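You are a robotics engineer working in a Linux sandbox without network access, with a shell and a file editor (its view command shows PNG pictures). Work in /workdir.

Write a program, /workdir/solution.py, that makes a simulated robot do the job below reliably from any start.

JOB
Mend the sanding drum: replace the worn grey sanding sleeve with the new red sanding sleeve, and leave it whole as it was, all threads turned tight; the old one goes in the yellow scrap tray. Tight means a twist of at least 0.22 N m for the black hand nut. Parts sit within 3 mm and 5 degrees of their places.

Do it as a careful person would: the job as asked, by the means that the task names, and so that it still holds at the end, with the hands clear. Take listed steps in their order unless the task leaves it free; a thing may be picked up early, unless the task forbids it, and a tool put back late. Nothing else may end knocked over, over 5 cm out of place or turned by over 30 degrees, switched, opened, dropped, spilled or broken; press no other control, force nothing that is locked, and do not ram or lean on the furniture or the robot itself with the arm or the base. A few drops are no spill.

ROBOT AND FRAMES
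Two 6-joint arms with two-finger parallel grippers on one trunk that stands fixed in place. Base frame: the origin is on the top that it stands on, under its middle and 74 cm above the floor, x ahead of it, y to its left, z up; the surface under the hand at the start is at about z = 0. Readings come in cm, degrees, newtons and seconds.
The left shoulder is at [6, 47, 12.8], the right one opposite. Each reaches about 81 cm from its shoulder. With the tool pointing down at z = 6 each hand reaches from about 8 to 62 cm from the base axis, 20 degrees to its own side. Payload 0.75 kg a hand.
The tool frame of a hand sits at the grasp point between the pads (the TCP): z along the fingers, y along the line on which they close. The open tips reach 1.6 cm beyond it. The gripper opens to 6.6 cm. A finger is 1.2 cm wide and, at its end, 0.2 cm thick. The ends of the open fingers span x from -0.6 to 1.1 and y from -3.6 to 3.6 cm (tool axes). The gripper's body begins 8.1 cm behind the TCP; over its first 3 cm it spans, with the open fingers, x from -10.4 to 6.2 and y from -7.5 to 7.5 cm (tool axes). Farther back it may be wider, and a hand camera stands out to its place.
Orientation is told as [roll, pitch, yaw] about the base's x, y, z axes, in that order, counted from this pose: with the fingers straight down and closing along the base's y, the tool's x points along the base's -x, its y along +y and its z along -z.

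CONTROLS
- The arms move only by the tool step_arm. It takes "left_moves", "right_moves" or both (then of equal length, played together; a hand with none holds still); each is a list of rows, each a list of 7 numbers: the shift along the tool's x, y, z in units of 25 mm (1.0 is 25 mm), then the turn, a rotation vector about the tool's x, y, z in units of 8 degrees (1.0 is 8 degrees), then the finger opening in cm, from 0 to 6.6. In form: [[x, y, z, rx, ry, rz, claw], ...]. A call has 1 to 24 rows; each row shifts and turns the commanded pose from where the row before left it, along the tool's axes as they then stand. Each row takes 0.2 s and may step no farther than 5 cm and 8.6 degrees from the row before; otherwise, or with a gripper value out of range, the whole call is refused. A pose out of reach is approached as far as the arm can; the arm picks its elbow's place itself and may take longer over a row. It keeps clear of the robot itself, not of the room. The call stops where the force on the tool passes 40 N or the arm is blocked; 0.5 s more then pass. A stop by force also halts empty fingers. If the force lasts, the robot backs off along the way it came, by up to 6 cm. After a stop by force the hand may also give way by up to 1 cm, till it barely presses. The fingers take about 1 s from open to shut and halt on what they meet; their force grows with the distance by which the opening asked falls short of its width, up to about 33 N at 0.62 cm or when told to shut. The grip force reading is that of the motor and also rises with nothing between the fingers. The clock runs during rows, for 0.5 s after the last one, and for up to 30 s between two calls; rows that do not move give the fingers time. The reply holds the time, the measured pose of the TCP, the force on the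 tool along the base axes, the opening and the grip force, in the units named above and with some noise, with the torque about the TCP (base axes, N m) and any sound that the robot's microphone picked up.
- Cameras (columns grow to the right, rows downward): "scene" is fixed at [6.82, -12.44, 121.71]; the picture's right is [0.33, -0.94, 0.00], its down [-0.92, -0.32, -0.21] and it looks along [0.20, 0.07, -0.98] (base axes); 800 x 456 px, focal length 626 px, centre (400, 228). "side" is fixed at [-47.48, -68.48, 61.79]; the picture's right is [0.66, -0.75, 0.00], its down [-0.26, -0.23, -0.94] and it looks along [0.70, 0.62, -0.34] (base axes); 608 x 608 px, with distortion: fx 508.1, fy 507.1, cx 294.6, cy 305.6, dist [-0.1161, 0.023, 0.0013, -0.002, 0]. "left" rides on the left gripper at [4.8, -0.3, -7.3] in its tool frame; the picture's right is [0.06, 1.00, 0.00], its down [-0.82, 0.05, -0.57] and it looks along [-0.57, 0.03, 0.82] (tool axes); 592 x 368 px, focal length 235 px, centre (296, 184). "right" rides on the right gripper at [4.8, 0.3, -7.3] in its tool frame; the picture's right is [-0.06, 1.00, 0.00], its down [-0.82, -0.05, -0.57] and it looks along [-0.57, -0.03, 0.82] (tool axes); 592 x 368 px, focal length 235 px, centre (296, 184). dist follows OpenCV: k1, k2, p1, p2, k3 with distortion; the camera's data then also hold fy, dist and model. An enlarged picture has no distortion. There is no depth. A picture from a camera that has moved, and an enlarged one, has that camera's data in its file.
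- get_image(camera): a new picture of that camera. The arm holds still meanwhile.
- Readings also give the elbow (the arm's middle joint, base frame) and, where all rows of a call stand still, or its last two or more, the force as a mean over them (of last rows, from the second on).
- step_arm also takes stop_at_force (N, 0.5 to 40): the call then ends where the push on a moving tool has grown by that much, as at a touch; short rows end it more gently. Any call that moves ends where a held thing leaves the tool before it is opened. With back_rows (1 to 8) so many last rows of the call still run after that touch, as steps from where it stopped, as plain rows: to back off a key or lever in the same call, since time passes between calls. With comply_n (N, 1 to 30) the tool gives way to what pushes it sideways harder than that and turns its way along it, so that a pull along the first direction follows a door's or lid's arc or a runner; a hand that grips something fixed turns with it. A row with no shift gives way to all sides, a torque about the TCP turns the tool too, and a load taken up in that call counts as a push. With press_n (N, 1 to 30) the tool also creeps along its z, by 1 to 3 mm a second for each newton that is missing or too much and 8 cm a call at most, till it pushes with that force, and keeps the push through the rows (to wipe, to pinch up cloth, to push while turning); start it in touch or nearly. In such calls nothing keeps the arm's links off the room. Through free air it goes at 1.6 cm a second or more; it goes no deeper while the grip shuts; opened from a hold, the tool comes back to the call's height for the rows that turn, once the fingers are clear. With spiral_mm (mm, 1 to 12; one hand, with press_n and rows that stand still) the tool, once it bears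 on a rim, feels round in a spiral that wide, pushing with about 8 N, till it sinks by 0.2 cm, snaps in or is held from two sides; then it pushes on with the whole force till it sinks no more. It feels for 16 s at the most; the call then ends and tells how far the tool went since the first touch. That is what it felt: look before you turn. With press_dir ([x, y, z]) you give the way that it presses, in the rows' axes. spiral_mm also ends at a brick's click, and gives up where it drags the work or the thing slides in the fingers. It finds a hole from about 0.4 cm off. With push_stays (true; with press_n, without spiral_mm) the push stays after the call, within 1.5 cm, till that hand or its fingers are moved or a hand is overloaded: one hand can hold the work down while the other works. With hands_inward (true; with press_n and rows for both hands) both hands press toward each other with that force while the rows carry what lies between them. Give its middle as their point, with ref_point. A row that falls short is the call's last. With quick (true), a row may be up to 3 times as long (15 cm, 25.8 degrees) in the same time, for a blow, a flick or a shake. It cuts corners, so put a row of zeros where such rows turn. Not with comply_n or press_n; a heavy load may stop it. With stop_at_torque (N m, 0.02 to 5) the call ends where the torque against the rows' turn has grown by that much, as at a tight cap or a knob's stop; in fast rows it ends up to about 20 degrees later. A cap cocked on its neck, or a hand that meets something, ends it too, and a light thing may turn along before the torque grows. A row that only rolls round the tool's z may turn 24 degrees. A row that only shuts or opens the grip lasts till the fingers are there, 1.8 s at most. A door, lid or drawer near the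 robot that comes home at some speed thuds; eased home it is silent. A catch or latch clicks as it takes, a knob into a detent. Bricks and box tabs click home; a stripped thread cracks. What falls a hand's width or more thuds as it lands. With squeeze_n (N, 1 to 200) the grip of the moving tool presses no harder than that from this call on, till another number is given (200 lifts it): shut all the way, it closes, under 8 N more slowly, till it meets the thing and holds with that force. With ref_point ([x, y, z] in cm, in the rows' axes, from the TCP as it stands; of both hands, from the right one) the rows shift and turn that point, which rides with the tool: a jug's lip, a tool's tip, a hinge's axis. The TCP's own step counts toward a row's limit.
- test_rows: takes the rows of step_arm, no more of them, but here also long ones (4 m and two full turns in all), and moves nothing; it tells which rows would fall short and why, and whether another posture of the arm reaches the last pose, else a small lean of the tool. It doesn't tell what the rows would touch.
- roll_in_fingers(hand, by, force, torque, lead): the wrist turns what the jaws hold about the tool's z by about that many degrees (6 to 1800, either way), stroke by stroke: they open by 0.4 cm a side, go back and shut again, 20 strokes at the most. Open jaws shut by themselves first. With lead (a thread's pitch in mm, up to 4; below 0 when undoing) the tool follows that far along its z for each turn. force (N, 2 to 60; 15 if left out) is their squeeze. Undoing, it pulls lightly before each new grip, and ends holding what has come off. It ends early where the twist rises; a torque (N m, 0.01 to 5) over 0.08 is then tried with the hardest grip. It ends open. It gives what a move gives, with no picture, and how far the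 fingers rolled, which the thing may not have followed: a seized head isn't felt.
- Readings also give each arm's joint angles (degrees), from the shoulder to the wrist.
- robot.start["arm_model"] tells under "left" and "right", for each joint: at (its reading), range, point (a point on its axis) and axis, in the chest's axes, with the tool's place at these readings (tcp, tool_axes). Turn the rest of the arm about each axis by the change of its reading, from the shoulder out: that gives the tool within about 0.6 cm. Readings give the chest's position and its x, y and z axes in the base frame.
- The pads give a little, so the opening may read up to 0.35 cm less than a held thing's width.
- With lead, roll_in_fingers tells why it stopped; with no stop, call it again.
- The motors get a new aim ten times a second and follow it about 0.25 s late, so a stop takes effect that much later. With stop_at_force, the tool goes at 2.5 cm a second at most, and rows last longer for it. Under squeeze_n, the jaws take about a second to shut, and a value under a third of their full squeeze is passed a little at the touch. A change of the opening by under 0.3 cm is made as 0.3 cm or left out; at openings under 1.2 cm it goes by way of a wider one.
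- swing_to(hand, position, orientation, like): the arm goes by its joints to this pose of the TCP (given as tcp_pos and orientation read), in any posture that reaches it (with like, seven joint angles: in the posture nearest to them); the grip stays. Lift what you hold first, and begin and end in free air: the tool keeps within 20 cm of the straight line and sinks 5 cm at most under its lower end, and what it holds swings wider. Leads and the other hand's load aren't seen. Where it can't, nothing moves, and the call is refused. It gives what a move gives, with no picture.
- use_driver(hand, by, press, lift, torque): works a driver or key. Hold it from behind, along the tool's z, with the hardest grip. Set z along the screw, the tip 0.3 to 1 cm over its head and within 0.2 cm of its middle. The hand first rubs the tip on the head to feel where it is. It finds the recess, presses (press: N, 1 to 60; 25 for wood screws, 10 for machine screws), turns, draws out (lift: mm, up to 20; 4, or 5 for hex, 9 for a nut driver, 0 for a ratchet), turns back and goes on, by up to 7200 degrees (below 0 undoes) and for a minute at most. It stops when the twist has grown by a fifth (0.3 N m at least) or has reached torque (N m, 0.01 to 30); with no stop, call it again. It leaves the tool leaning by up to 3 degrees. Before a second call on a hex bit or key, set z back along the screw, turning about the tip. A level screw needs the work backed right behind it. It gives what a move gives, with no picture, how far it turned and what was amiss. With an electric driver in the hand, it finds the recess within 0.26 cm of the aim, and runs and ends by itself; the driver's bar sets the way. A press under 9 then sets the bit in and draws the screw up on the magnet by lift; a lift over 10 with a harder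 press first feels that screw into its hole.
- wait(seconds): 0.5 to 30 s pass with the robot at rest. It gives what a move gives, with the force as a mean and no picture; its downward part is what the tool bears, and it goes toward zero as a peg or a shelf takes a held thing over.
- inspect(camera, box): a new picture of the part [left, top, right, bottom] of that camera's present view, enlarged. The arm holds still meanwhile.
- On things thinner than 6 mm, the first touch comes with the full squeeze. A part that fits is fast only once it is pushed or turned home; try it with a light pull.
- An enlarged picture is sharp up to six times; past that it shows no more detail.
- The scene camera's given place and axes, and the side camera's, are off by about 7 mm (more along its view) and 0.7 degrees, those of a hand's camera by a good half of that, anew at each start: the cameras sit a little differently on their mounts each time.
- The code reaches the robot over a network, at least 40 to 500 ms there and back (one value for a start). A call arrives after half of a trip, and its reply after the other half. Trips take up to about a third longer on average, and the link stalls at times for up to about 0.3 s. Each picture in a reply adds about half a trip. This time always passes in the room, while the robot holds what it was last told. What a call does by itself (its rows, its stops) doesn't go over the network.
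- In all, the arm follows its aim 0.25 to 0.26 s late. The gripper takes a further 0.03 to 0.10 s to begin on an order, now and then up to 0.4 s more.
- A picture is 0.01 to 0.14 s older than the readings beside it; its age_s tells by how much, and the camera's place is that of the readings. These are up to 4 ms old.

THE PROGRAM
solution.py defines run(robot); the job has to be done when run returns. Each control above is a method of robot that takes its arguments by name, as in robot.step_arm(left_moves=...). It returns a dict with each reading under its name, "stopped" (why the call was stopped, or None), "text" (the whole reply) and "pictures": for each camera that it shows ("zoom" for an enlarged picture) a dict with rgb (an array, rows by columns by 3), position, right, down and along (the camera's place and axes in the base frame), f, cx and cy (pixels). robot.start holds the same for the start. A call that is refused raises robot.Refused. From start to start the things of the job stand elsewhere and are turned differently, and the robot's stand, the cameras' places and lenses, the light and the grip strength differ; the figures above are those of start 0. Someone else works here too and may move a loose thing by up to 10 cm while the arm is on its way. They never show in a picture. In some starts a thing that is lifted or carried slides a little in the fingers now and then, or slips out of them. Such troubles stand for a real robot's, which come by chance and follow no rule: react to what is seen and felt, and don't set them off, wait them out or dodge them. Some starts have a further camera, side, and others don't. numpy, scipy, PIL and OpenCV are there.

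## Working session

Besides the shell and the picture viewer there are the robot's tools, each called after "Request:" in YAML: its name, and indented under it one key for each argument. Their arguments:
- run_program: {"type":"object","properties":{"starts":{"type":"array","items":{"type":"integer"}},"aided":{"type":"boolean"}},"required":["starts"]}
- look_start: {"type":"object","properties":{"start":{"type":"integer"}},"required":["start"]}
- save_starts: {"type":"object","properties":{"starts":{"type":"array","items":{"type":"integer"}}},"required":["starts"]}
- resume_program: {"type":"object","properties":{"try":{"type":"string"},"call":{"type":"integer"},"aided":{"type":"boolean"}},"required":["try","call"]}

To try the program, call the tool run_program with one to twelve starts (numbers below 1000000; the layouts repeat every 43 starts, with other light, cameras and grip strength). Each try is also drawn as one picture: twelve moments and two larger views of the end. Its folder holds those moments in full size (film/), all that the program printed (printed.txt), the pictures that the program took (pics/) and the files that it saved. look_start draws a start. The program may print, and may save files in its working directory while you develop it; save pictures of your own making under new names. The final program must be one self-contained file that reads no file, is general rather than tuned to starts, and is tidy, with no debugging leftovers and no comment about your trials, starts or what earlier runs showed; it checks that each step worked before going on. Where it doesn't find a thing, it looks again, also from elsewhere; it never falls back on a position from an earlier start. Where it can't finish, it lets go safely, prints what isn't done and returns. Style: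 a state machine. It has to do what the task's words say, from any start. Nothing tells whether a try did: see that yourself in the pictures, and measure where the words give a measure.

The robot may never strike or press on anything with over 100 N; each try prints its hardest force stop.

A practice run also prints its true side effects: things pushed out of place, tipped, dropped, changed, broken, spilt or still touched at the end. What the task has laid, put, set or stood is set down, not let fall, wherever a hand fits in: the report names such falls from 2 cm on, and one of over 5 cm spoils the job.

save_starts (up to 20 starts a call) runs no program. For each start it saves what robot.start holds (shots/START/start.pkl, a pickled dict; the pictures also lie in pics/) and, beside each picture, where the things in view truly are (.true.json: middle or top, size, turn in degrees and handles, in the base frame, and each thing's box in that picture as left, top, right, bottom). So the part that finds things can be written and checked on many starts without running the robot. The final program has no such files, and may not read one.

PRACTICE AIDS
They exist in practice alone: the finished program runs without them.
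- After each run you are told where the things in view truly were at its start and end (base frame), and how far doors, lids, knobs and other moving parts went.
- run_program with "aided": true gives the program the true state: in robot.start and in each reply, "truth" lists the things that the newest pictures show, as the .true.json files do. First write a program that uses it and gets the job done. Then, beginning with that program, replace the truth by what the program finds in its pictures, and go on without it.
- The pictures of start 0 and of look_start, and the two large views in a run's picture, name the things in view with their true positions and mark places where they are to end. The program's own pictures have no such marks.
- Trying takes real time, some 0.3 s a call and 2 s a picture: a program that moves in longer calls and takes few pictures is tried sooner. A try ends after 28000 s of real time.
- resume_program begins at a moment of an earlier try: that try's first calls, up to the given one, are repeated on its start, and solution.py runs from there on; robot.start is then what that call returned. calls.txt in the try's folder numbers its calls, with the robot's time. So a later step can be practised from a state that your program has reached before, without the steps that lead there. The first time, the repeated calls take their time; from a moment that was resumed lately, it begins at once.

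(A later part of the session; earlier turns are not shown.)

View /workdir/viz/a.png

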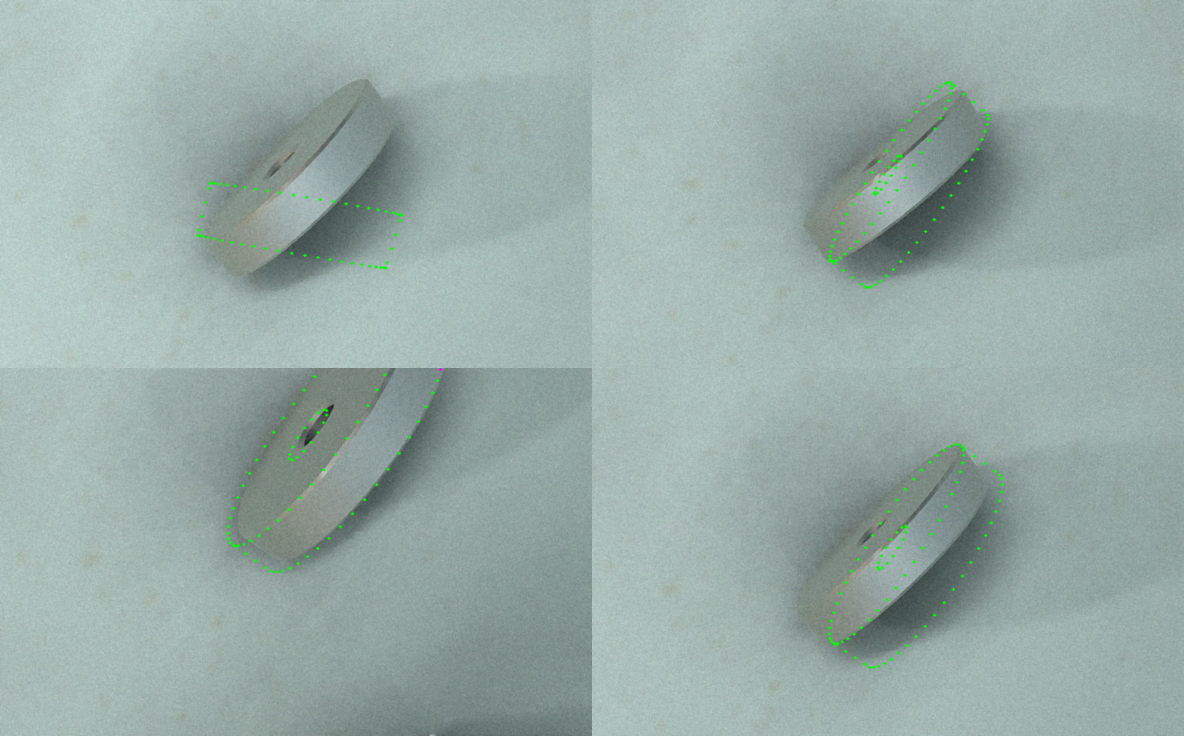

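```bash
cd /workdir && wc -l src/*.py && cat build.sh ed.py && cat src/p10_base.py src/p20_vision.py
```

```text
   50 src/dev.py
   20 src/dev_drop.py
    7 src/dev_find.py
   33 src/dev_flange.py
   95 src/p10_base.py
  297 src/p20_vision.py
  125 src/p25_search.py
  115 src/p28_parts.py
  294 src/p30_arm.py
  574 src/p40_job.py
 1610 total
#!/bin/sh
# build.sh dev | final
cd /workdir
if [ "$1" = final ]; then cat src/p[0-9]*.py | grep -v '# DEV$' > solution.py; else cat src/p[0-9]*.py src/dev.py $2 > solution.py; fi
python3 -m py_compile solution.py && wc -l solution.py
def sub(f,a,b):
    f='/workdir/src/'+f; s=open(f).read(); assert s.count(a)==1,(f,a,s.count(a)); open(f,'w').write(s.replace(a,b))
def between(f,a,b,new):
    f='/workdir/src/'+f; s=open(f).read(); assert s.count(a)==1,(f,a,s.count(a)); i=s.index(a); j=s.index(b,i); open(f,'w').write(s[:i]+new+s[j:])
B,V,S,P,A,J='p10_base.py p20_vision.py p25_search.py p28_parts.py p30_arm.py p40_job.py'.split()
"""Replace the worn sleeve of the sanding drum with the new one.

The left arm does the work. Lengths are in cm, poses are 4 x 4 matrices in the base frame, and
a part's own frame has its origin in the middle of its underside, with z along its axis.
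"""
from functools import partial
from itertools import product

import cv2
import numpy as np
from scipy.ndimage import gaussian_filter1d
from scipy.optimize import least_squares
from scipy.spatial.transform import Rotation

# Sizes of the parts, and their heights on the drum.
BASE_HALF, BASE_TOP = (4.48, 4.98), 3.0
SCREW_AT, SCREW_R = (3.31, 3.81), 0.375
SLEEVE_R, SLEEVE_BORE, SLEEVE_H, SLEEVE_SEAT = 2.3, 2.05, 7.5, 4.6
FLANGE_R, FLANGE_BORE, FLANGE_H, FLANGE_SEAT = 2.5, 0.54, 1.2, 12.1
CHAMFER = 0.06
NUT_R, NUT_LOBE, NUT_CROWN, NUT_H, NUT_SEAT = 1.85, 0.081, 0.815, 3.3, 13.3
HUB_R, HUB_H = 1.1, 1.91
NUT_PHASES = np.radians([0, 12, 24, 36, 48, 60])
SPINDLE_TOP, PITCH = 14.9, 0.125
TRAY_HALF, TRAY_RIM, TRAY_FLOOR = 6.5, 3.5, 0.4
TIP = 1.6  # how far the finger tips reach beyond the TCP
PINCH = np.array([0.35, 0.0, TIP])  # the middle between the finger tips, in the tool's frame
OPEN = 6.6
UPPER_ARM, FOOT, MAST_R = 30.0, 10.0, 4.5
DOWN = np.diag([-1.0, 1.0, -1.0])
UP = np.array([0.0, 0.0, 1.0])


class Trouble(Exception):
    """A step cannot be finished."""


# ---------------------------------------------------------------- geometry

def pose(position=(0, 0, 0), rotation=np.eye(3)):
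    T = np.eye(4)
    T[:3, :3], T[:3, 3] = rotation, position
    return T


def inverse(T):
    return pose(-T[:3, :3].T @ T[:3, 3], T[:3, :3].T)


def turn(rotvec):
    return Rotation.from_rotvec(rotvec).as_matrix()


def rotvec_of(R):
    return Rotation.from_matrix(R).as_rotvec()


def twist(v):
    """The pose made of the shift v[:3] and the rotation vector v[3:]."""
    return pose(v[:3], turn(v[3:6]))


def twist_of(T):
    return np.r_[T[:3, 3], rotvec_of(T[:3, :3])]


def carry(T, points):
    return np.asarray(points) @ T[:3, :3].T + T[:3, 3]


def shifted(T, by):
    return pose(T[:3, 3] + by, T[:3, :3])


def at_height(T, z):
    return pose([T[0, 3], T[1, 3], z], T[:3, :3])


def unit(v):
    return v / np.linalg.norm(v, axis=-1, keepdims=True)


def angle_between(a, b):
    return np.degrees(np.arccos(np.clip(unit(a) @ unit(b), -1, 1)))


def tilt_of(T):
    return angle_between(T[:3, 2], UP)


def hand_down(yaw, lean=0.0):
    """Fingers down, the camera behind them as seen along yaw, tips leaning out that way (deg)."""
    return turn(UP * np.radians(yaw)) @ turn([0, -np.radians(lean), 0]) @ DOWN


# ---------------------------------------------------------------- pictures

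class View:
    """A picture, with its colours scaled so that the bench top is (1, 1, 1)."""

    def __init__(self, picture):
        self.rgb = np.ascontiguousarray(picture["rgb"])
        self.f = picture["f"]
        self.centre = np.array([picture["cx"], picture["cy"]]) - 0.5
        axes = np.c_[picture["right"], picture["down"], picture["along"]]
        self.camera = pose(picture["position"], Rotation.from_matrix(axes).as_matrix())
        image = self.rgb.astype(np.float32)
        some = cv2.blur(image, (5, 5))[::4, ::4].reshape(-1, 3) + 1
        light = some.mean(1)
        spread = some.max(1) / some.min(1)
        plain = (spread < max(1.4, np.percentile(spread, 20))) & (light >= np.percentile(light, 40))
        self.image = image / np.median(some[plain] if plain.any() else some, 0).astype(np.float32)
        self.hidden = np.zeros(image.shape[:2], np.uint8)

    def pixels(self, points):
        """Where points given in the camera's frame show."""
        return points[..., :2] / np.maximum(points[..., 2:], 0.5) * self.f + self.centre

    def project(self, points):
        return self.pixels(carry(inverse(self.camera), points))

    def on_level(self, pixels, z):
        """Where the rays through these pixels meet the height z."""
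        flat = (np.atleast_2d(pixels) - self.centre) / self.f
        rays = np.c_[flat, np.ones(len(flat))] @ self.camera[:3, :3].T
        eye = self.camera[:3, 3]
        return eye + rays * ((z - eye[2]) / np.minimum(rays[:, 2:], -0.05))

    def hide(self, points, margin=0.0):
        """Mark what lies behind a convex thing as not to be used."""
        hull = cv2.convexHull(np.round(self.project(points)).astype(np.int32))
        cv2.fillConvexPoly(self.hidden, hull, 1)
        if margin:
            cv2.polylines(self.hidden, [hull], True, 1, max(1, int(2 * margin * self.f)))

    def usable(self, pixels):
        height, width = self.hidden.shape
        x, y = np.round(pixels[..., 0]).astype(int), np.round(pixels[..., 1]).astype(int)
        inside = (x > 2) & (y > 2) & (x < width - 3) & (y < height - 3)
        return inside & (self.hidden[np.clip(y, 0, height - 1), np.clip(x, 0, width - 1)] == 0)

    def sample(self, pixels, blur=0.0):
        p = np.asarray(pixels, np.float32)
        image = cv2.GaussianBlur(self.image, (0, 0), blur) if blur else self.image
        return cv2.remap(image, p[..., 0], p[..., 1], cv2.INTER_LINEAR, borderMode=cv2.BORDER_REPLICATE)


# An outline is an array of rows [point, next point, contrast]. Its edges run anticlockwise round
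# what they enclose, and the contrast is the colour inside less that outside (zero: any).
ANY, DARK, WARM, COOL = (0, 0, 0), (-0.5, -0.5, -0.5), (1, 0, -1), (-1, 0, 1)
REACHES = (24, 20, 16, 12, 9, 6, 4, 3, 3)  # how far edges are sought in each round of a fit, in pixels


def edge_rows(points, following, contrast):
    return np.stack([points, following, np.broadcast_to(contrast, points.shape)], 1).astype(float)


def rim(radius, z, contrast, count=48, middle=(0, 0), lobe=0.0, phase=0.0):
    def at(t):
        r = radius * (1 + lobe * np.cos(5 * (t - phase)))
        return np.c_[middle[0] + r * np.cos(t), middle[1] + r * np.sin(t), np.full(count, z)]
    angles = np.arange(count) * 2 * np.pi / count
    return edge_rows(at(angles), at(angles + 0.01), contrast)


def segment(a, b, contrast, count=10):
    a, b = np.array(a, float), np.array(b, float)
    points = a + (b - a) * np.linspace(0.1, 0.9, count)[:, None]
    return edge_rows(points, points + (b - a) * 0.01, contrast)


def flanks(eye, radius, low, high, contrast, count=12):
    """The two straight sides of an upright cylinder as seen from eye."""
    bearing = np.arctan2(eye[1], eye[0])
    half = np.arccos(min(1.0, radius / max(np.hypot(eye[0], eye[1]), 1e-6)))
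    if half < 0.4:
        return np.zeros((0, 3, 3))
    a, b = [radius * np.array([np.cos(t), np.sin(t)]) for t in (bearing + half, bearing - half)]
    return np.r_[segment([*a, low], [*a, high], contrast, count),
                 segment([*b, high], [*b, low], contrast, count)]


def discs(radius, low, high, lobe=0.0, phase=0.0):
    """A solid on the z axis as rows of [z, radius, lobe, phase]."""
    levels = np.linspace(low, high, int((high - low) / 0.3) + 2)
    return np.array([[z, radius, lobe, phase] for z in levels])


def in_sight(eye, rows, solid, grow=0.1, skyline=False):
    """The rows that the solid does not hide; with skyline, nor stands behind."""
    z, radius, lobe, phase = solid.T
    points = rows[:, 0]
    drop = points[:, 2:] - eye[2]
    along = (z - eye[2]) / np.where(np.abs(drop) < 1e-6, 1e-6, drop)
    x, y = [eye[i] + along * (points[:, i:i + 1] - eye[i]) for i in (0, 1)]
    hit = np.hypot(x, y) < (radius + grow) * (1 + lobe * np.cos(5 * (np.arctan2(y, x) - phase)))
    hit &= (along > 0) & ((along < 0.9999) | (skyline & (along > 1.0001)))
    return rows[~hit.any(1)]


def can(radius, low, high):
    """Points on the two rims of a cylinder."""
    return np.r_[rim(radius, low, ANY), rim(radius, high, ANY)][:, 0]


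def nut_head(z=0.0, phase=0.0):
    return np.concatenate([rim(k * NUT_R, z + h, DARK, 60, lobe=NUT_LOBE, phase=phase)
                           for h, k in ((HUB_H, 1), (HUB_H + 1, 1), (NUT_H, NUT_CROWN))])


def nut_solid(z=0.0, phase=0.0):
    head = discs(NUT_R, z + HUB_H, z + HUB_H + 1, NUT_LOBE, phase)
    return np.r_[discs(HUB_R, z, z + HUB_H - 0.2), head, [[z + NUT_H, NUT_CROWN * NUT_R, NUT_LOBE, phase]]]


def nut_outline(eye, z=0.0, phase=0.0):
    return in_sight(eye, nut_head(z, phase), nut_solid(z, phase), -0.005, True)


def fallen_nut_outline(eye):
    """The nut's skyline from any side: that of its hub and that of its head, less their overlap."""
    ahead = unit(UP * NUT_H / 2 - eye)
    across = unit(np.cross(ahead, [0.1, 0.2, 1.0]))

    def flat(points):
        rays = (points - eye) @ np.c_[across, np.cross(ahead, across), ahead]
        return (1000 * rays[:, :2] / rays[:, 2:]).astype(np.float32)
    head = np.r_[nut_head(), rim(NUT_CROWN * NUT_R, HUB_H - 0.2, DARK, 60, lobe=NUT_LOBE)][:, 0]
    hulls = [piece[cv2.convexHull(flat(piece), clockwise=True, returnPoints=False)[:, 0]]
             for piece in (can(HUB_R, 0.0, HUB_H), head)]
    rows = []
    for hull, other in zip(hulls, hulls[::-1]):
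        steps = np.roll(hull, -1, 0) - hull
        along = np.r_[0, np.cumsum(np.linalg.norm(steps, axis=1))]
        at = np.arange(0, along[-1], 0.2)
        index = np.searchsorted(along, at, "right") - 1
        points = hull[index] + unit(steps[index]) * (at - along[index])[:, None]
        free = [cv2.pointPolygonTest(flat(other), p.tolist(), False) < 0 for p in flat(points)]
        rows.append(edge_rows(points, points + 0.01 * unit(steps[index]), DARK)[free])
    return np.concatenate(rows)


def facing(eye, ring):
    return np.sum(ring[:, 0, :2] * (eye[:2] - ring[:, 0, :2]), 1) > 0


def tube_outline(eye, radius, bore, height, bore_contrast=ANY):
    rows = [flanks(eye, radius, 0.0, height, ANY, 3 + int(1.2 * height))]
    for z, end_seen in ((0.0, eye[2] < 0), (height, eye[2] > height)):
        ring = rim(radius, z, ANY)
        rows.append(ring[facing(eye, ring) | end_seen])
        if end_seen:
            rows.append(rim(bore, z, bore_contrast, int(9 + 13 * bore)))
    return np.concatenate(rows)


def flange_outline(eye):
    lower = rim(FLANGE_R, CHAMFER, ANY)
    return np.r_[rim(FLANGE_R - CHAMFER, FLANGE_H, ANY), rim(FLANGE_BORE, FLANGE_H, ANY, 16),
                 lower[facing(eye, lower)]]


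sleeve_outline = partial(tube_outline, radius=SLEEVE_R, bore=SLEEVE_BORE, height=SLEEVE_H, bore_contrast=DARK)
fallen_flange_outline = partial(tube_outline, radius=FLANGE_R - CHAMFER / 2, bore=FLANGE_BORE, height=FLANGE_H)


def base_outline(eye):
    """The screws and the far edges of the wooden base, and the rim of the drum's lower plate."""
    signs = [(1, -1), (1, 1), (-1, 1), (-1, -1)]
    rows = [rim(SCREW_R, BASE_TOP, COOL, 12, np.multiply(s, SCREW_AT)) for s in signs]
    corners = [np.r_[np.multiply(s, BASE_HALF), BASE_TOP - 0.1] for s in signs]
    for a, b in zip(corners, corners[1:] + corners[:1]):
        if np.cross(b - a, eye - a)[2] > 0:
            rows.append(segment(a, b, WARM, 12))
    rows = in_sight(eye, np.concatenate(rows), discs(FLANGE_R, 4.0, SLEEVE_SEAT), 0.15)
    return np.r_[rows, rim(FLANGE_R + 0.01, SLEEVE_SEAT, ANY)]


def drum_outline(eye, phase=0.0):
    """The whole drum, with its nut turned to this phase."""
    rows = in_sight(eye, base_outline(eye), discs(SLEEVE_R, SLEEVE_SEAT, FLANGE_SEAT), 0.05)
    low, high = FLANGE_SEAT + 0.05, NUT_SEAT - 0.05
    flange, rims = discs(FLANGE_R, low, high), np.r_[rim(FLANGE_R, low, ANY), rim(FLANGE_R, high, ANY)]
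    rows = np.r_[in_sight(eye, rows, flange), in_sight(eye, rims, flange, -0.005, True)]
    return np.r_[in_sight(eye, rows, nut_solid(NUT_SEAT, phase)), nut_outline(eye, NUT_SEAT, phase)]


def finger_outline(width):
    """The edges of the finger tips that the hand's camera sees, in the tool's frame."""
    rows = []
    for side in (-1, 1):
        for ends in ([(1.33, 1.15, -0.6), (0.89, 0.17, TIP)], [(0.89, -0.01, TIP), (-0.1, -0.01, TIP)],
                     [(-0.1, -0.01, TIP), (-1.19, 0.29, -1.4)]):
            a, b = (np.add(ends, [0, width / 2, 0]) * [1, side, 1])[::side]
            rows.append(segment(a, b, DARK))
    return np.concatenate(rows)


def finger_corners(width, side):
    corners = np.array([(0.9, 0, TIP), (-0.1, 0, TIP), (0.9, 0.2, TIP), (2.2, 3.2, -5.0),
                        (2.2, 0.6, -5.0), (-2.7, 0.7, -5.5), (-2.7, 3.5, -5.5)])
    return (corners + [0, width / 2, 0]) * [1, side, 1]


def lay_over(view, seen, outline):
    """The outline's usable rows, with pixels and outward normals; seen is its pose in the camera."""
    rows = outline(inverse(seen)[:3, 3])
    ends = view.pixels(carry(seen, rows[:, :2]))
    along = unit(ends[:, 1] - ends[:, 0] + 1e-12)
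    return rows, ends[:, 0], np.c_[-along[:, 1], along[:, 0]]


def edge_strength(change, contrast):
    """How well colour changes (rows, places, 3) agree with each row's contrast."""
    return np.where(contrast.any(1)[:, None], np.einsum("nsk,nk->ns", change, contrast),
                    0.6 * np.linalg.norm(change, axis=2))


def find_edges(view, pixels, normals, contrast, reach):
    """For each pixel the best edge within reach along its normal, and whether there is one."""
    steps = np.arange(-reach - 3, reach + 4.0)
    lines = pixels[:, None] + steps[:, None] * normals[:, None]
    across = np.c_[-normals[:, 1], normals[:, 0]][:, None]
    colours = sum(view.sample(lines + k * across) for k in (-1.5, 0, 1.5)) / 3
    strength = edge_strength(-gaussian_filter1d(colours, 1.0, axis=1, order=1), contrast)
    best = np.argmax((strength * np.exp(-0.6 * (steps / reach) ** 2))[:, 3:-3], 1) + 3
    a, b, c = [strength[np.arange(len(pixels)), best + k] for k in (-1, 0, 1)]
    offset = steps[best] + np.clip(0.5 * (a - c) / np.minimum(a - 2 * b + c, -1e-6), -1, 1)
    edges = pixels + offset[:, None] * normals
    return edges, (b > 0.012) & (b >= a) & (b >= c) & view.usable(edges)


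def slide_to_match(view, T, outline, reach):
    """Move a pose across the picture, by up to reach pixels, to where its outline fits best."""
    seen = inverse(view.camera) @ T
    rows, pixels, normals = lay_over(view, seen, outline)
    scale = 0.25 if reach > 40 else 0.5
    small = cv2.resize(view.image, None, fx=scale, fy=scale, interpolation=cv2.INTER_AREA)
    small = cv2.GaussianBlur(small, (0, 0), 1.0)
    shown = 1 - cv2.resize(view.hidden, small.shape[1::-1], interpolation=cv2.INTER_NEAREST)
    n = int(reach * scale)
    slopes = [np.pad(cv2.Sobel(small, -1, *d) / 8 * shown[..., None], ((2 * n,) * 2,) * 2 + ((0, 0),))
              for d in ((1, 0), (0, 1))]
    score = np.zeros((2 * n + 1) ** 2)
    for (x, y), normal, row in zip(np.round(pixels * scale).astype(int) + n, normals, rows):
        patches = [s[y:y + 2 * n + 1, x:x + 2 * n + 1] for s in slopes]
        if min(x, y) >= 0 and patches[0].size == 3 * score.size:
            change = -(patches[0] * normal[0] + patches[1] * normal[1]).reshape(1, -1, 3)
            score += np.clip(edge_strength(change, row[2:])[0], -0.05, 0.05)
    move = (np.array(np.unravel_index(np.argmax(score), (2 * n + 1,) * 2))[::-1] - n) / scale
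    a, b = [unit(np.r_[(pixels.mean(0) + d - view.centre) / view.f, 1]) for d in (0, move)]
    return view.camera @ pose(rotation=turn(np.cross(a, b))) @ seen


def fit_outline(view, T, outline, slack, reaches):
    """Refine a pose on the picture's edges; slack is how far it may be off (cm, cm, cm, deg, ...).

    Returns the pose and the share of the outline that lies on edges.
    """
    stiffness = np.diag((np.asarray(slack, float) * np.r_[1, 1, 1, [np.pi / 180] * 3]) ** -2)
    first = seen = inverse(view.camera) @ T
    share = 0.0
    for reach in reaches:
        rows, pixels, normals = lay_over(view, seen, outline)
        usable = view.usable(pixels)
        if usable.sum() < 12:
            return T, 0.0
        rows, pixels, normals = rows[usable], pixels[usable], normals[usable]
        edges, found = find_edges(view, pixels, normals, rows[:, 2], reach)
        points, edges, normals = rows[found, 0], edges[found], normals[found]
        for _ in range(3):
            inside = carry(seen, points)
            miss = np.sum((view.pixels(inside) - edges) * normals, 1)
            slope = np.c_[normals, -np.sum(normals * inside[:, :2], 1) / inside[:, 2]]
            slope = (slope * view.f / inside[:, 2:]) @ seen[:3, :3]
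            J = np.c_[slope, np.cross(points, slope)]
            weight = 1 / (1 + (5 * miss / reach) ** 2) / (0.7 * reach) ** 2
            pull = J.T @ (weight * miss) + stiffness @ twist_of(inverse(first) @ seen)
            seen = seen @ twist(-np.linalg.solve(J.T @ (J * weight[:, None]) + stiffness, pull))
        share = np.sum(np.abs(miss) < 1.3) / len(rows)
    return view.camera @ seen, share


def fit_drum(view, T):
    """The whole drum's pose near T, and the share of its outline that lies on edges."""
    for reach in (60, 30):
        T = slide_to_match(view, T, drum_outline, reach)
    fits = [fit_outline(view, T, partial(drum_outline, phase=phase), [1, 1, 1, 4, 4, 4], REACHES[first:])
            for phase in NUT_PHASES for first in (0, 3)]
    return max(fits, key=lambda fit: fit[1])
```

```bash
cd /workdir && cat src/p25_search.py src/p28_parts.py src/p30_arm.py
```

```text
# ---------------------------------------------------------------- finding things on the bench

CELL = 0.2
GRID = np.stack(np.meshgrid(np.arange(0, 62, CELL), np.arange(-22, 56, CELL), indexing="ij"), -1)

# Colours as log(red / green), log(green / blue) and log(brightness), with their spreads.
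COLOURS = {"wood": ((0.30, 0.33, -0.5), (0.11, 0.15, 0.5)),
           "yellow": ((0.25, 1.00, -0.6), (0.16, 0.58, 1.4)),
           "red": ((1.00, 0.30, -1.2), (0.45, 0.45, 1.0)),
           "card": ((0.40, 0.45, -1.1), (0.30, 0.35, 0.9)),
           "grey": ((0.09, 0.10, -0.7), (0.13, 0.17, 0.7)),
           "metal": ((0.00, 0.00, 0.0), (0.13, 0.16, 1.1)),
           "black": ((0.00, -0.03, -1.9), (0.30, 0.35, 1.05)),
           "bench": ((0.00, 0.00, -0.1), (0.10, 0.12, 0.45))}


def likeness(colours, name):
    """From 0 to 1, how much scaled colours look like the named one."""
    logs = np.log(np.maximum(colours, 0) + 0.02)
    traits = np.stack([logs[..., 0] - logs[..., 1], np.minimum(logs[..., 1] - logs[..., 2], 1.2),
                       np.log(np.maximum(colours.mean(-1), 0) + 0.02)], -1)
    middle, spread = COLOURS[name]
    return (1 / (1 + np.sum(((traits - middle) / spread) ** 2, -1) ** 3)).astype(np.float32)


def from_above(view, z):
    """The picture's colours on the grid laid at the height z, and which cells it shows."""
    inside = carry(inverse(view.camera), np.dstack([GRID, np.full(GRID.shape[:2], z)]))
    pixels = np.clip(view.pixels(inside), -10, 5000)
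    blur = 0.35 * CELL * view.f / max(view.camera[2, 3] - z, 5)
    return view.sample(pixels, blur), (view.usable(pixels) & (inside[..., 2] > 1)).astype(np.float32)


def ring_mean(layer, shown, inner, outer, corners=None):
    """Round every cell, the layer's mean in a ring; a square one if its yaw is given as corners.
    What is not shown counts for little, as zero."""
    n = int(1.5 * outer / CELL)
    x, y = np.mgrid[-n:n + 1, -n:n + 1] * CELL
    if corners is None:
        size = np.hypot(x, y)
    else:
        c, s = np.cos(corners), np.sin(corners)
        size = np.maximum(np.abs(c * x + s * y), np.abs(c * y - s * x))
    kernel = ((size >= inner) & (size < outer)).astype(np.float32)
    total, weight = [cv2.filter2D(a, -1, kernel / kernel.sum(), borderType=cv2.BORDER_CONSTANT)
                     for a in (layer * shown, shown)]
    return total / (0.25 + 0.75 * weight)


def blob_score(view, z, names, radius, clear):
    """High where a patch of these colours ends within the radius clear."""
    colours, shown = from_above(view, z)
    layer = np.max([likeness(colours, name) for name in names], 0)
    return ring_mean(layer, shown, 0, radius) - ring_mean(layer, shown, clear, clear + 1.2)


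def drum_score(view):
    colours, shown = from_above(view, BASE_TOP)
    wood = likeness(colours, "wood")
    base = ring_mean(wood, shown, 3.0, 4.4, 0) - ring_mean(wood, shown, 5.4, 6.6, 0)
    return np.sqrt(np.maximum(base, 0) * np.maximum(blob_score(view, 16, ["black"], 1.5, 3), 0))


def tray_score(view):
    """The share of the tray's square that shows yellow, less what speaks against it."""
    colours, shown = from_above(view, TRAY_RIM - 0.5)
    yellow = likeness(colours, "yellow") * shown
    other = np.maximum(0, shown - yellow - likeness(colours, "black"))
    everywhere = np.ones_like(shown)
    return np.max([ring_mean(yellow - other, everywhere, 0, TRAY_HALF, yaw)
                   - ring_mean(yellow, everywhere, TRAY_HALF + 0.3, TRAY_HALF + 2, yaw)
                   for yaw in np.radians(np.arange(0, 90, 10))], 0)


def tray_filled(view, tray):
    """Whether something as big as a sleeve covers the floor of the tray."""
    colours, shown = from_above(view, TRAY_RIM - 0.5)
    floor = (np.linalg.norm(GRID - tray[:2], axis=-1) < TRAY_HALF - 1) * shown
    return np.sum(floor * (likeness(colours, "yellow") < 0.3)) * CELL ** 2 > 12


def flange_score(view):
    """High where faint edges run all round a colourless disc of the flange's size."""
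    colours, shown = from_above(view, FLANGE_H)
    logs = cv2.GaussianBlur(np.log(colours + 0.05), (0, 0), 0.8)
    dx, dy = cv2.Sobel(logs, -1, 0, 1) / 8, cv2.Sobel(logs, -1, 1, 0) / 8
    size = np.sum(dx * dx + dy * dy, -1) + 0.012 ** 2
    shown = cv2.erode(shown, np.ones((5, 5)))
    n = int(FLANGE_R / CELL) + 3
    x, y = np.mgrid[-n:n + 1, -n:n + 1] * CELL
    ring = np.exp(-((np.hypot(x, y) - FLANGE_R) / 0.15) ** 2)
    twice = 2 * np.arctan2(y, x)
    score = sum(cv2.filter2D(np.sum(part, -1) / size * shown, -1, ring * wave(twice) / ring.sum())
                for part, wave in ((dx * dx - dy * dy, np.cos), (2 * dx * dy, np.sin)))
    return score * ring_mean(likeness(colours, "metal"), shown, 0.8, 2.0)


def speck_score(view):
    """High where something small and colourless stands by itself on plain ground."""
    colours, shown = from_above(view, 2.0)
    logs = np.log(colours.mean(-1) + 0.05)
    detail = np.abs(cv2.GaussianBlur(logs, (0, 0), 1.0) - cv2.GaussianBlur(logs, (0, 0), 4.0))
    detail, shown = np.minimum(detail / 0.05, 1), cv2.erode(shown, np.ones((9, 9)))
    return (ring_mean(detail * likeness(colours, "metal"), shown, 0, 2.4)
            - 2 * ring_mean(detail, shown, 4, 5.2) - 0.5 * ring_mean(1 - shown, np.ones_like(shown), 0, 4))


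def room_on_bench(view):
    """For every cell, how far it is from anything that isn't bare bench."""
    colours, shown = from_above(view, 0.0)
    bare = ((likeness(colours, "bench") > 0.3) * shown).astype(np.uint8)
    bare = np.pad(cv2.medianBlur(bare, 7)[1:-1, 1:-1], 1)
    return cv2.distanceTransform(bare, cv2.DIST_L2, 5) * CELL


def peaks(score, least, count=4):
    """The places of the highest scores over least, best first, as (score, place)."""
    score, found = score.copy(), []
    while len(found) < count and score.max() > least:
        best = np.unravel_index(np.argmax(score), score.shape)
        found.append((score[best], np.r_[GRID[best], 0]))
        score[np.linalg.norm(GRID - GRID[best], axis=-1) < 4] = -np.inf
    return found


# ---------------------------------------------------------------- the loose parts

class Part:
    """A part of the drum: what it looks like, how it is gripped, and where it is known to be.

    pinches are heights on the part for the finger tips, best first; waist is the height of its
    thickest place; falls are the (spin, tilt, yaw) in which it may lie after a fall.
    """
    falls, reversible = [*product([0], [90], range(0, 180, 15))], True

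    def __init__(self):
        self.near = None   # where to look for it first
        self.place = None  # its pose, while that is known and it isn't held
        self.held = None   # its pose in the tool's frame while it is
        self.misses = 0    # how often it wouldn't go on the drum

    def middle(self, T):
        return carry(T, UP * self.height / 2)

    def resting(self, place, rotation):
        """The pose with this rotation that rests on the bench with its middle over a place."""
        T = pose(place - rotation @ UP * self.height / 2, rotation)
        return shifted(T, -UP * carry(T, self.points)[:, 2].min())

    def colour_share(self, view, T):
        """How much of what should show of the part has its colour."""
        pixels = view.project(carry(T, self.spots(carry(inverse(T), view.camera[:3, 3]))))
        colours = view.sample(pixels[None], 1.5)[0][view.usable(pixels)]
        if not len(colours):
            return 0.0
        return np.mean(np.max([likeness(colours, name) for name in self.colours], 0))

    def spots(self, eye):
        return np.concatenate([rim(k * self.radius, self.height, ANY, 12)[:, 0] for k in (0.4, 0.6)])

    def fit(self, view, guesses, slack, outlines=None):
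        """The best fit from these first guesses, as (quality, pose)."""
        fits = [fit_outline(view, T, outline, slack, REACHES[2:])
                for T in guesses for outline in outlines or self.outlines]
        T, share = max(fits, key=lambda fit: fit[1])
        return share * min(1.0, 2 * self.colour_share(view, T)), T

    def slide(self, view, T, outline):
        """The pose moved along the bench, by up to about 1.5 cm, to where the outline fits best."""
        middle = self.middle(T)
        reach = min(150, 1.5 * view.f / np.linalg.norm(middle - view.camera[:3, 3]))
        seen = view.project(self.middle(slide_to_match(view, T, outline, reach)))
        return shifted(T, view.on_level(seen, middle[2])[0] - middle)

    def standing(self, view, T):
        """Fit the part where it stands upright near the pose T."""
        guesses = [T] + [self.slide(view, T, outline) for outline in self.outlines[::3]]
        return self.fit(view, guesses, [0.5, 0.5, 0.2, 0.7, 0.7, 10])

    def fallen(self, view, place):
        """Fit the part where it has fallen over near a place."""
        poses = [self.resting(place, Rotation.from_euler("zyz", fall, degrees=True).as_matrix())
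                 for fall in self.falls]
        guesses = [self.slide(view, T, self.fallen_outline) for T in poses]
        return self.fit(view, guesses, [0.3, 0.3, 0.3, 5, 5, 12], [self.fallen_outline])


class Nut(Part):
    name, colours = "nut", ["black"]
    radius, height, seat, waist = 2.0, NUT_H, NUT_SEAT, 2.4
    pinches, squeeze = (1.4,), 25
    points = np.r_[can(HUB_R, 0.0, HUB_H), can(2.0, HUB_H, NUT_H)]
    outlines = [partial(nut_outline, phase=phase) for phase in NUT_PHASES]
    fallen_outline = staticmethod(fallen_nut_outline)
    falls = [*product((0, 24, 48), (65, 90), range(0, 360, 20)), *product(range(0, 72, 12), [180], [0])]
    reversible = False

    def score(self, view):
        return blob_score(view, 2.2, self.colours, 1.6, 3)


class Flange(Part):
    name, colours = "flange", ["metal"]
    radius, height, seat, waist = FLANGE_R, FLANGE_H, FLANGE_SEAT, FLANGE_H / 2
    pinches, squeeze = (0.2,), 200
    points = can(FLANGE_R, 0.0, FLANGE_H)
    outlines = [flange_outline]
    fallen_outline = staticmethod(fallen_flange_outline)

    def score(self, view):
        return np.maximum(flange_score(view), speck_score(view) / 2)


class Sleeve(Part):
    radius, height, seat, waist = SLEEVE_R, SLEEVE_H, SLEEVE_SEAT, SLEEVE_H / 2
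    pinches, squeeze = (4.0, 5.0, 5.8), 16
    points = can(SLEEVE_R, 0.0, SLEEVE_H)
    outlines = [sleeve_outline]
    fallen_outline = staticmethod(sleeve_outline)

    def spots(self, eye):
        angles = np.arctan2(eye[1], eye[0]) + np.linspace(-0.6, 0.6, 7)
        return [[self.radius * np.cos(t), self.radius * np.sin(t), z]
                for z in np.linspace(0.2, 0.8, 5) * self.height for t in angles]


class WornSleeve(Sleeve):
    name, colours = "worn sleeve", ["grey", "card"]

    def score(self, view):
        return blob_score(view, 3.0, ["grey", "black"], 2.3, 5)


class NewSleeve(Sleeve):
    name, colours = "new sleeve", ["red"]

    def score(self, view):
        return blob_score(view, 3.5, ["red", "card"], 2.3, 5) / 2 + blob_score(view, 3, ["red"], 2.8, 5)


# ---------------------------------------------------------------- the arm

class Chain:
    """The left arm's kinematics, from the robot's own model."""

    def __init__(self, start):
        model = start["arm_model"]["left"]
        self.used = [i for i, axis in enumerate(model["axis"]) if np.linalg.norm(axis) > 0.5]
        chest = pose(start["chest position"], np.transpose(start["chest axes"]))
        self.home = np.radians(model["at"])[self.used]
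        self.limits = np.radians(model["range"])[self.used]
        self.points = carry(chest, model["point"])[self.used]
        self.axes = unit(np.array(model["axis"])[self.used] @ chest[:3, :3].T)
        tool_axes = Rotation.from_matrix(np.transpose(model["tool_axes"])).as_matrix()
        self.tool = chest @ pose(model["tcp"], tool_axes)
        self.shoulder = self.points[1]

    def forward(self, q):
        """The tool's pose and the Jacobian at these joint angles."""
        T, axes, points = np.eye(4), [], []
        for axis, point, R in zip(self.axes, self.points, turn(self.axes * (q - self.home)[:, None])):
            axes.append(T[:3, :3] @ axis)
            points.append(carry(T, point))
            T = T @ pose(point - R @ point, R)
        T = T @ self.tool
        return T, np.c_[np.cross(axes, T[:3, 3] - np.array(points)), axes].T

    def solve(self, T, q):
        """The joint angles near q that put the tool at T, or None."""
        for _ in range(40):
            now, J = self.forward(q)
            miss = np.r_[T[:3, 3] - now[:3, 3], rotvec_of(T[:3, :3] @ now[:3, :3].T)]
            step = np.linalg.lstsq(J, miss, rcond=None)[0]
            q = q + step / max(1, np.abs(step).max() / 0.3)
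            if np.abs(miss).max() < 1e-4:
                return q
        return None


class Arm:
    """Moves the left hand to true poses, allowing for joint offsets, sag and friction.

    goal is the pose wanted, and lead is what the joints must be told beyond it to get there.
    """

    def __init__(self, robot):
        self.robot = robot
        self.chain = Chain(robot.start)
        self.offsets, self.shift = np.zeros(6), np.zeros(3)
        self.claw = OPEN
        self.drag = {1: [], -1: []}
        self.take(robot.start)
        self.anchor()
        self.first = {name: View(robot.start["pictures"][name]) for name in ("left", "scene")}
        self.told_mount = inverse(self.chain.forward(self.q)[0]) @ self.first["left"].camera
        self.mount = self.fingers_mount = self.told_mount

    def take(self, reply):
        """Note the readings of a reply."""
        self.reply = reply
        axes = Rotation.from_euler("xyz", reply["left_orientation"], degrees=True).as_matrix() @ DOWN
        rough = np.radians(reply["left_joint angles"])[self.chain.used]
        fine = self.chain.solve(pose(reply["left_tcp_pos"], axes), rough)
        self.q = rough if fine is None else fine
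        self.width = reply["left_grip_width"]
        self.force = np.array(reply.get("left_mean force", reply["left_ft_force"]))

    def anchor(self):
        """Go on from where the hand is, after a call that moved the command by itself."""
        self.command = self.q
        self.lead = np.zeros(6)
        self.goal = self.tool()

    def tool(self, q=None):
        """The tool's true pose."""
        return shifted(self.chain.forward((self.q if q is None else q) + self.offsets)[0], self.shift)

    def height(self):
        return self.tool()[2, 3]

    def bearing(self, place):
        """The direction from the shoulder to a place, in degrees."""
        return np.degrees(np.arctan2(*(np.asarray(place)[:2] - self.chain.shoulder[:2])[::-1]))

    def joints_for(self, T, near):
        q = self.chain.solve(shifted(T, -self.shift), near + self.offsets)
        if q is None:
            raise Trouble("a place is out of the arm's reach")
        return q - self.offsets

    def posture(self, T):
        """The joint angles for a pose, if they leave room at every joint, keep the wrist bent and
        keep the elbow from sticking out to the left beyond the arm's foot."""
        waist = self.bearing(T[:3, 3])
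        roll = (np.degrees(np.arctan2(-T[0, 1], T[1, 1])) - waist + 180) % 360 - 180
        q = self.chain.solve(shifted(T, -self.shift), np.radians([-waist, 15, 70, 0, 95, roll]))
        room = np.radians([5, 5, 24, 30, 5, 15])
        low, high = self.chain.limits.T
        if q is None or np.any((q - self.offsets < low + room) | (q - self.offsets > high - room)):
            return None
        if q[4] < np.radians(22) or UPPER_ARM * np.sin(q[1]) * np.sin(np.radians(waist)) > FOOT:
            return None
        return q - self.offsets

    def overhead(self, T, z, lean=0.0):
        """The pose T raised to the height z, with its tips leaning out by about lean degrees."""
        across = turn(UP * np.radians(self.bearing(T[:3, 3])))[:, 1]
        straight = Rotation.align_vectors([-UP], [T[:3, 2]])[0].as_matrix() @ T[:3, :3]
        for more in (0, 8, -8, 16, -16, 24, -24, 32, -32, 40, 50):
            raised = pose([T[0, 3], T[1, 3], z], turn(-across * np.radians(lean + more)) @ straight)
            if self.posture(raised) is not None:
                return raised
        raise Trouble("a place is out of the arm's reach")

    def send(self, commands, **options):
        """Run the command through these joint angles. Returns why it stopped, or None."""
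        for first in range(0, len(commands), 24):
            rows, before = [], self.chain.forward(self.command)[0]
            for q in commands[first:first + 24]:
                after = self.chain.forward(q)[0]
                step = twist_of(inverse(before) @ after)
                rows.append([float(v) for v in (*step[:3] / 2.5, *np.degrees(step[3:]) / 8, self.claw)])
                before, self.command = after, q
            self.take(self.robot.step_arm(left_moves=rows, **options))
            stop = self.reply["stopped"] or ("out of reach" in self.reply["text"] and "out of reach")
            if stop:
                self.anchor()
                return stop
        return None

    def run(self, commands, **options):
        stop = self.send(commands, **options)
        if stop:
            raise Trouble(f"the arm stopped: {stop}")

    def move(self, goal, step=2.0, rest=2):
        """Go to a pose in a straight line."""
        q, start = self.command - self.lead, self.goal
        way, spin = goal[:3, 3] - start[:3, 3], rotvec_of(start[:3, :3].T @ goal[:3, :3])
        count = int(max(np.linalg.norm(way) / step, np.degrees(np.linalg.norm(spin)) / 7)) + 1
        commands = []
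        for k in np.arange(1, count + 1) / count:
            q = self.joints_for(pose(start[:3, 3] + k * way, start[:3, :3] @ turn(k * spin)), q)
            commands.append(q + self.lead)
        self.goal = goal
        self.run(commands + commands[-1:] * rest)
        if abs(way[2]) > 3:
            self.drag[int(np.sign(way[2]))].append(-np.sign(way[2]) * self.force[2])

    def swing(self, goal):
        """Go to a pose by the joints."""
        start, end = self.command - self.lead, self.posture(goal)
        if end is None:
            raise Trouble("a place is out of the arm's reach")
        count = int(np.degrees(np.abs(end - start) @ [1.6, 1.6, 1.4, 1, 1, 1]) / 7.5) + 1
        self.goal = goal
        self.run([start + (end - start) * min(1, k / count) + self.lead for k in range(1, count + 3)])

    def travel(self, goal, level):
        """Go to a pose, with the TCP no lower than level on the way across."""
        if self.height() < level:
            self.move(self.overhead(self.goal, level + 1))
        if goal[2, 3] >= level + 1:
            self.swing(goal)
        else:
            self.swing(self.overhead(goal, level + 1))
            self.settle(0.4, 2.0)
            self.move(goal)

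    def settle(self, within=0.05, height_within=0.15, tries=8):
        """Feed the error back until the hand stands at its goal."""
        aim = self.joints_for(self.goal, self.q)
        for attempt in range(tries):
            miss = self.tool()[:3, 3] - self.goal[:3, 3]
            tilt = angle_between(self.tool()[:3, 2], self.goal[:3, 2])
            ease = 1 + attempt / 6
            if np.hypot(*miss[:2]) < within * ease and abs(miss[2]) < height_within * ease \
                    and tilt < max(0.5, 4 * within) * ease:
                break
            gain = 0.9 if attempt == 0 else np.array([0.7, 0.9, 0.6, 0.7, 0.6, 0.7])
            self.lead = np.clip(self.lead + gain * (aim - self.q), -0.07, 0.07)
            self.run([aim + self.lead] * 2)
            if self.force[2] > 15:
                raise Trouble("the hand rests on something")

    def creep(self, z, push=6.0, step=0.25, point=(0, 0, 0)):
        """Go up or down to the height z in small steps, keeping a point of the tool on its line.

        Returns False where the force passes the joints' own friction by push before that.
        """
        way = 1 if z > self.height() else -1
        limit = push + np.median(self.drag[way] or [6.0])
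        for _ in range(int((abs(z - self.height()) + 4) / step)):
            left = way * (z - self.height())
            if left < 0.06:
                break
            miss = (carry(self.goal, point) - carry(self.tool(), point)) * [1, 1, 0]
            spin = rotvec_of(self.goal[:3, :3] @ self.tool()[:3, :3].T)
            miss -= np.cross(spin, self.goal[:3, :3] @ point) * [1, 1, 0]
            mend = np.r_[0.5 * miss + UP * way * np.clip(left, 0.12, step), 0.5 * spin]
            self.run([self.command + np.linalg.solve(self.chain.forward(self.q + self.offsets)[1], mend)] * 3)
            self.goal = at_height(self.goal, self.height())
            self.lead = self.command - self.joints_for(self.goal, self.q)
            trace("creep", f"{self.height():.2f}/{self.force[2]:.0f}/{10 * np.linalg.norm(miss):.1f}")  # DEV
            if -way * self.force[2] > limit:
                break
        return way * (z - self.height()) < 0.06

    def roll(self, angle, rise=0.0, rate=20.0, **options):
        """Turn the last joint to this angle. Returns why it stopped, or None."""
        start = self.command - self.lead
        end = self.joints_for(shifted(self.goal, UP * rise), start)
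        end[5] = np.radians(angle)
        count = int(np.degrees(abs(end[5] - start[5])) / rate) + 1
        self.goal = self.tool(end)
        return self.send([start + (end - start) * min(1, k / count) + self.lead
                          for k in range(1, count + 3)], **options)

    def grip(self, claw, squeeze=200):
        self.claw = claw
        self.run([self.command] * 3, squeeze_n=squeeze)
        return self.width

    def look(self, at=None, span=12.0, camera="left"):
        """A picture with its camera's true pose: all of it, or span cm round a point."""
        whole = self.first[camera]
        if at is None:
            picture = self.robot.get_image(camera=camera)["pictures"][camera]
        else:
            size = np.array(whole.rgb.shape[1::-1])
            inside = carry(inverse(self.tool() @ self.mount if camera == "left" else whole.camera), at)
            box = size / np.clip(size[1] * np.linalg.norm(inside) / (whole.f * span), 1, 5)
            corner = np.clip(whole.pixels(inside) - box / 2, 0, size - box)
            picture = self.robot.inspect(
                camera=camera, box=[int(v) for v in (*corner, *(corner + box))])["pictures"]["zoom"]
        view = View(picture)
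        if camera == "left":
            q = self.chain.solve(view.camera @ inverse(self.told_mount), self.q)
            view.q = self.q = self.q if q is None else q
            view.tool = self.tool()
            view.camera = view.tool @ self.mount
            for side in (-1, 1):
                view.hide(carry(view.tool, finger_corners(self.width, side)), 0.008)
        return view

    def find_fingers(self):
        """Correct the camera's mount by where the finger tips show in its pictures.

        The brightest of several backgrounds sets them off best.
        """
        images = []
        for angle in (-90, 90, -40, 0):
            self.roll(angle)
            view = self.look(carry(self.tool(), [0, 0, 0.5]), 7)
            images.append(view.image)
        view.image = np.max(images, 0)
        view.hidden[:] = 0

        def outline(eye):
            return finger_outline(self.width)
        T = pose(slide_to_match(view, view.tool, outline, 70)[:3, 3], view.tool[:3, :3])
        T, share = fit_outline(view, T, outline, [1, 1, 1, 0.3, 0.3, 0.3], REACHES)
        trace("fingers", share)  # DEV
        if share < 0.65:
            raise Trouble("the hand's camera doesn't show the fingers clearly")
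        self.mount = self.fingers_mount = inverse(T) @ view.camera

    def calibrate(self, sightings, near):
        """Fit the joints' offsets and the camera's mount to sightings (joints, pose in the camera)
        of the drum, which stands near this place. Returns the drum's pose and how many agree."""
        def misses(x):
            self.offsets, self.shift = x[:6], UP * x[6]
            self.mount = self.fingers_mount @ twist(x[7:13])
            out = []
            for q, seen in sightings:
                miss = twist_of(inverse(drum(x) @ top) @ self.tool(q) @ self.mount @ seen @ top)
                out += [miss[:3] / 0.04, np.degrees(miss[3:]) / 0.15]
            tips = carry(self.mount @ inverse(self.fingers_mount), UP) - UP
            return np.concatenate(out + [np.degrees(x[:6]) / [1, 0.7, 1, 3, 3, 3], x[6:7] / 0.6, tips / 0.03,
                                         np.degrees(x[10:14]) / [0.4, 0.4, 0.4, 3], x[14:] / 3])

        def drum(x):
            return pose(near + [x[14], x[15], 0], turn(UP * x[13]))

        top = pose(UP * FLANGE_SEAT)
        x = np.zeros(16)
        for loss in ("soft_l1", "cauchy"):
            x = least_squares(misses, x, loss=loss, f_scale=1.5, x_scale="jac").x
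        errors = np.sqrt(np.mean(misses(x)[:6 * len(sightings)].reshape(-1, 6) ** 2, 1))
        trace("errors", errors)  # DEV
        self.goal = self.tool(self.command - self.lead)
        return drum(x), np.sum(errors < 1.8)
```

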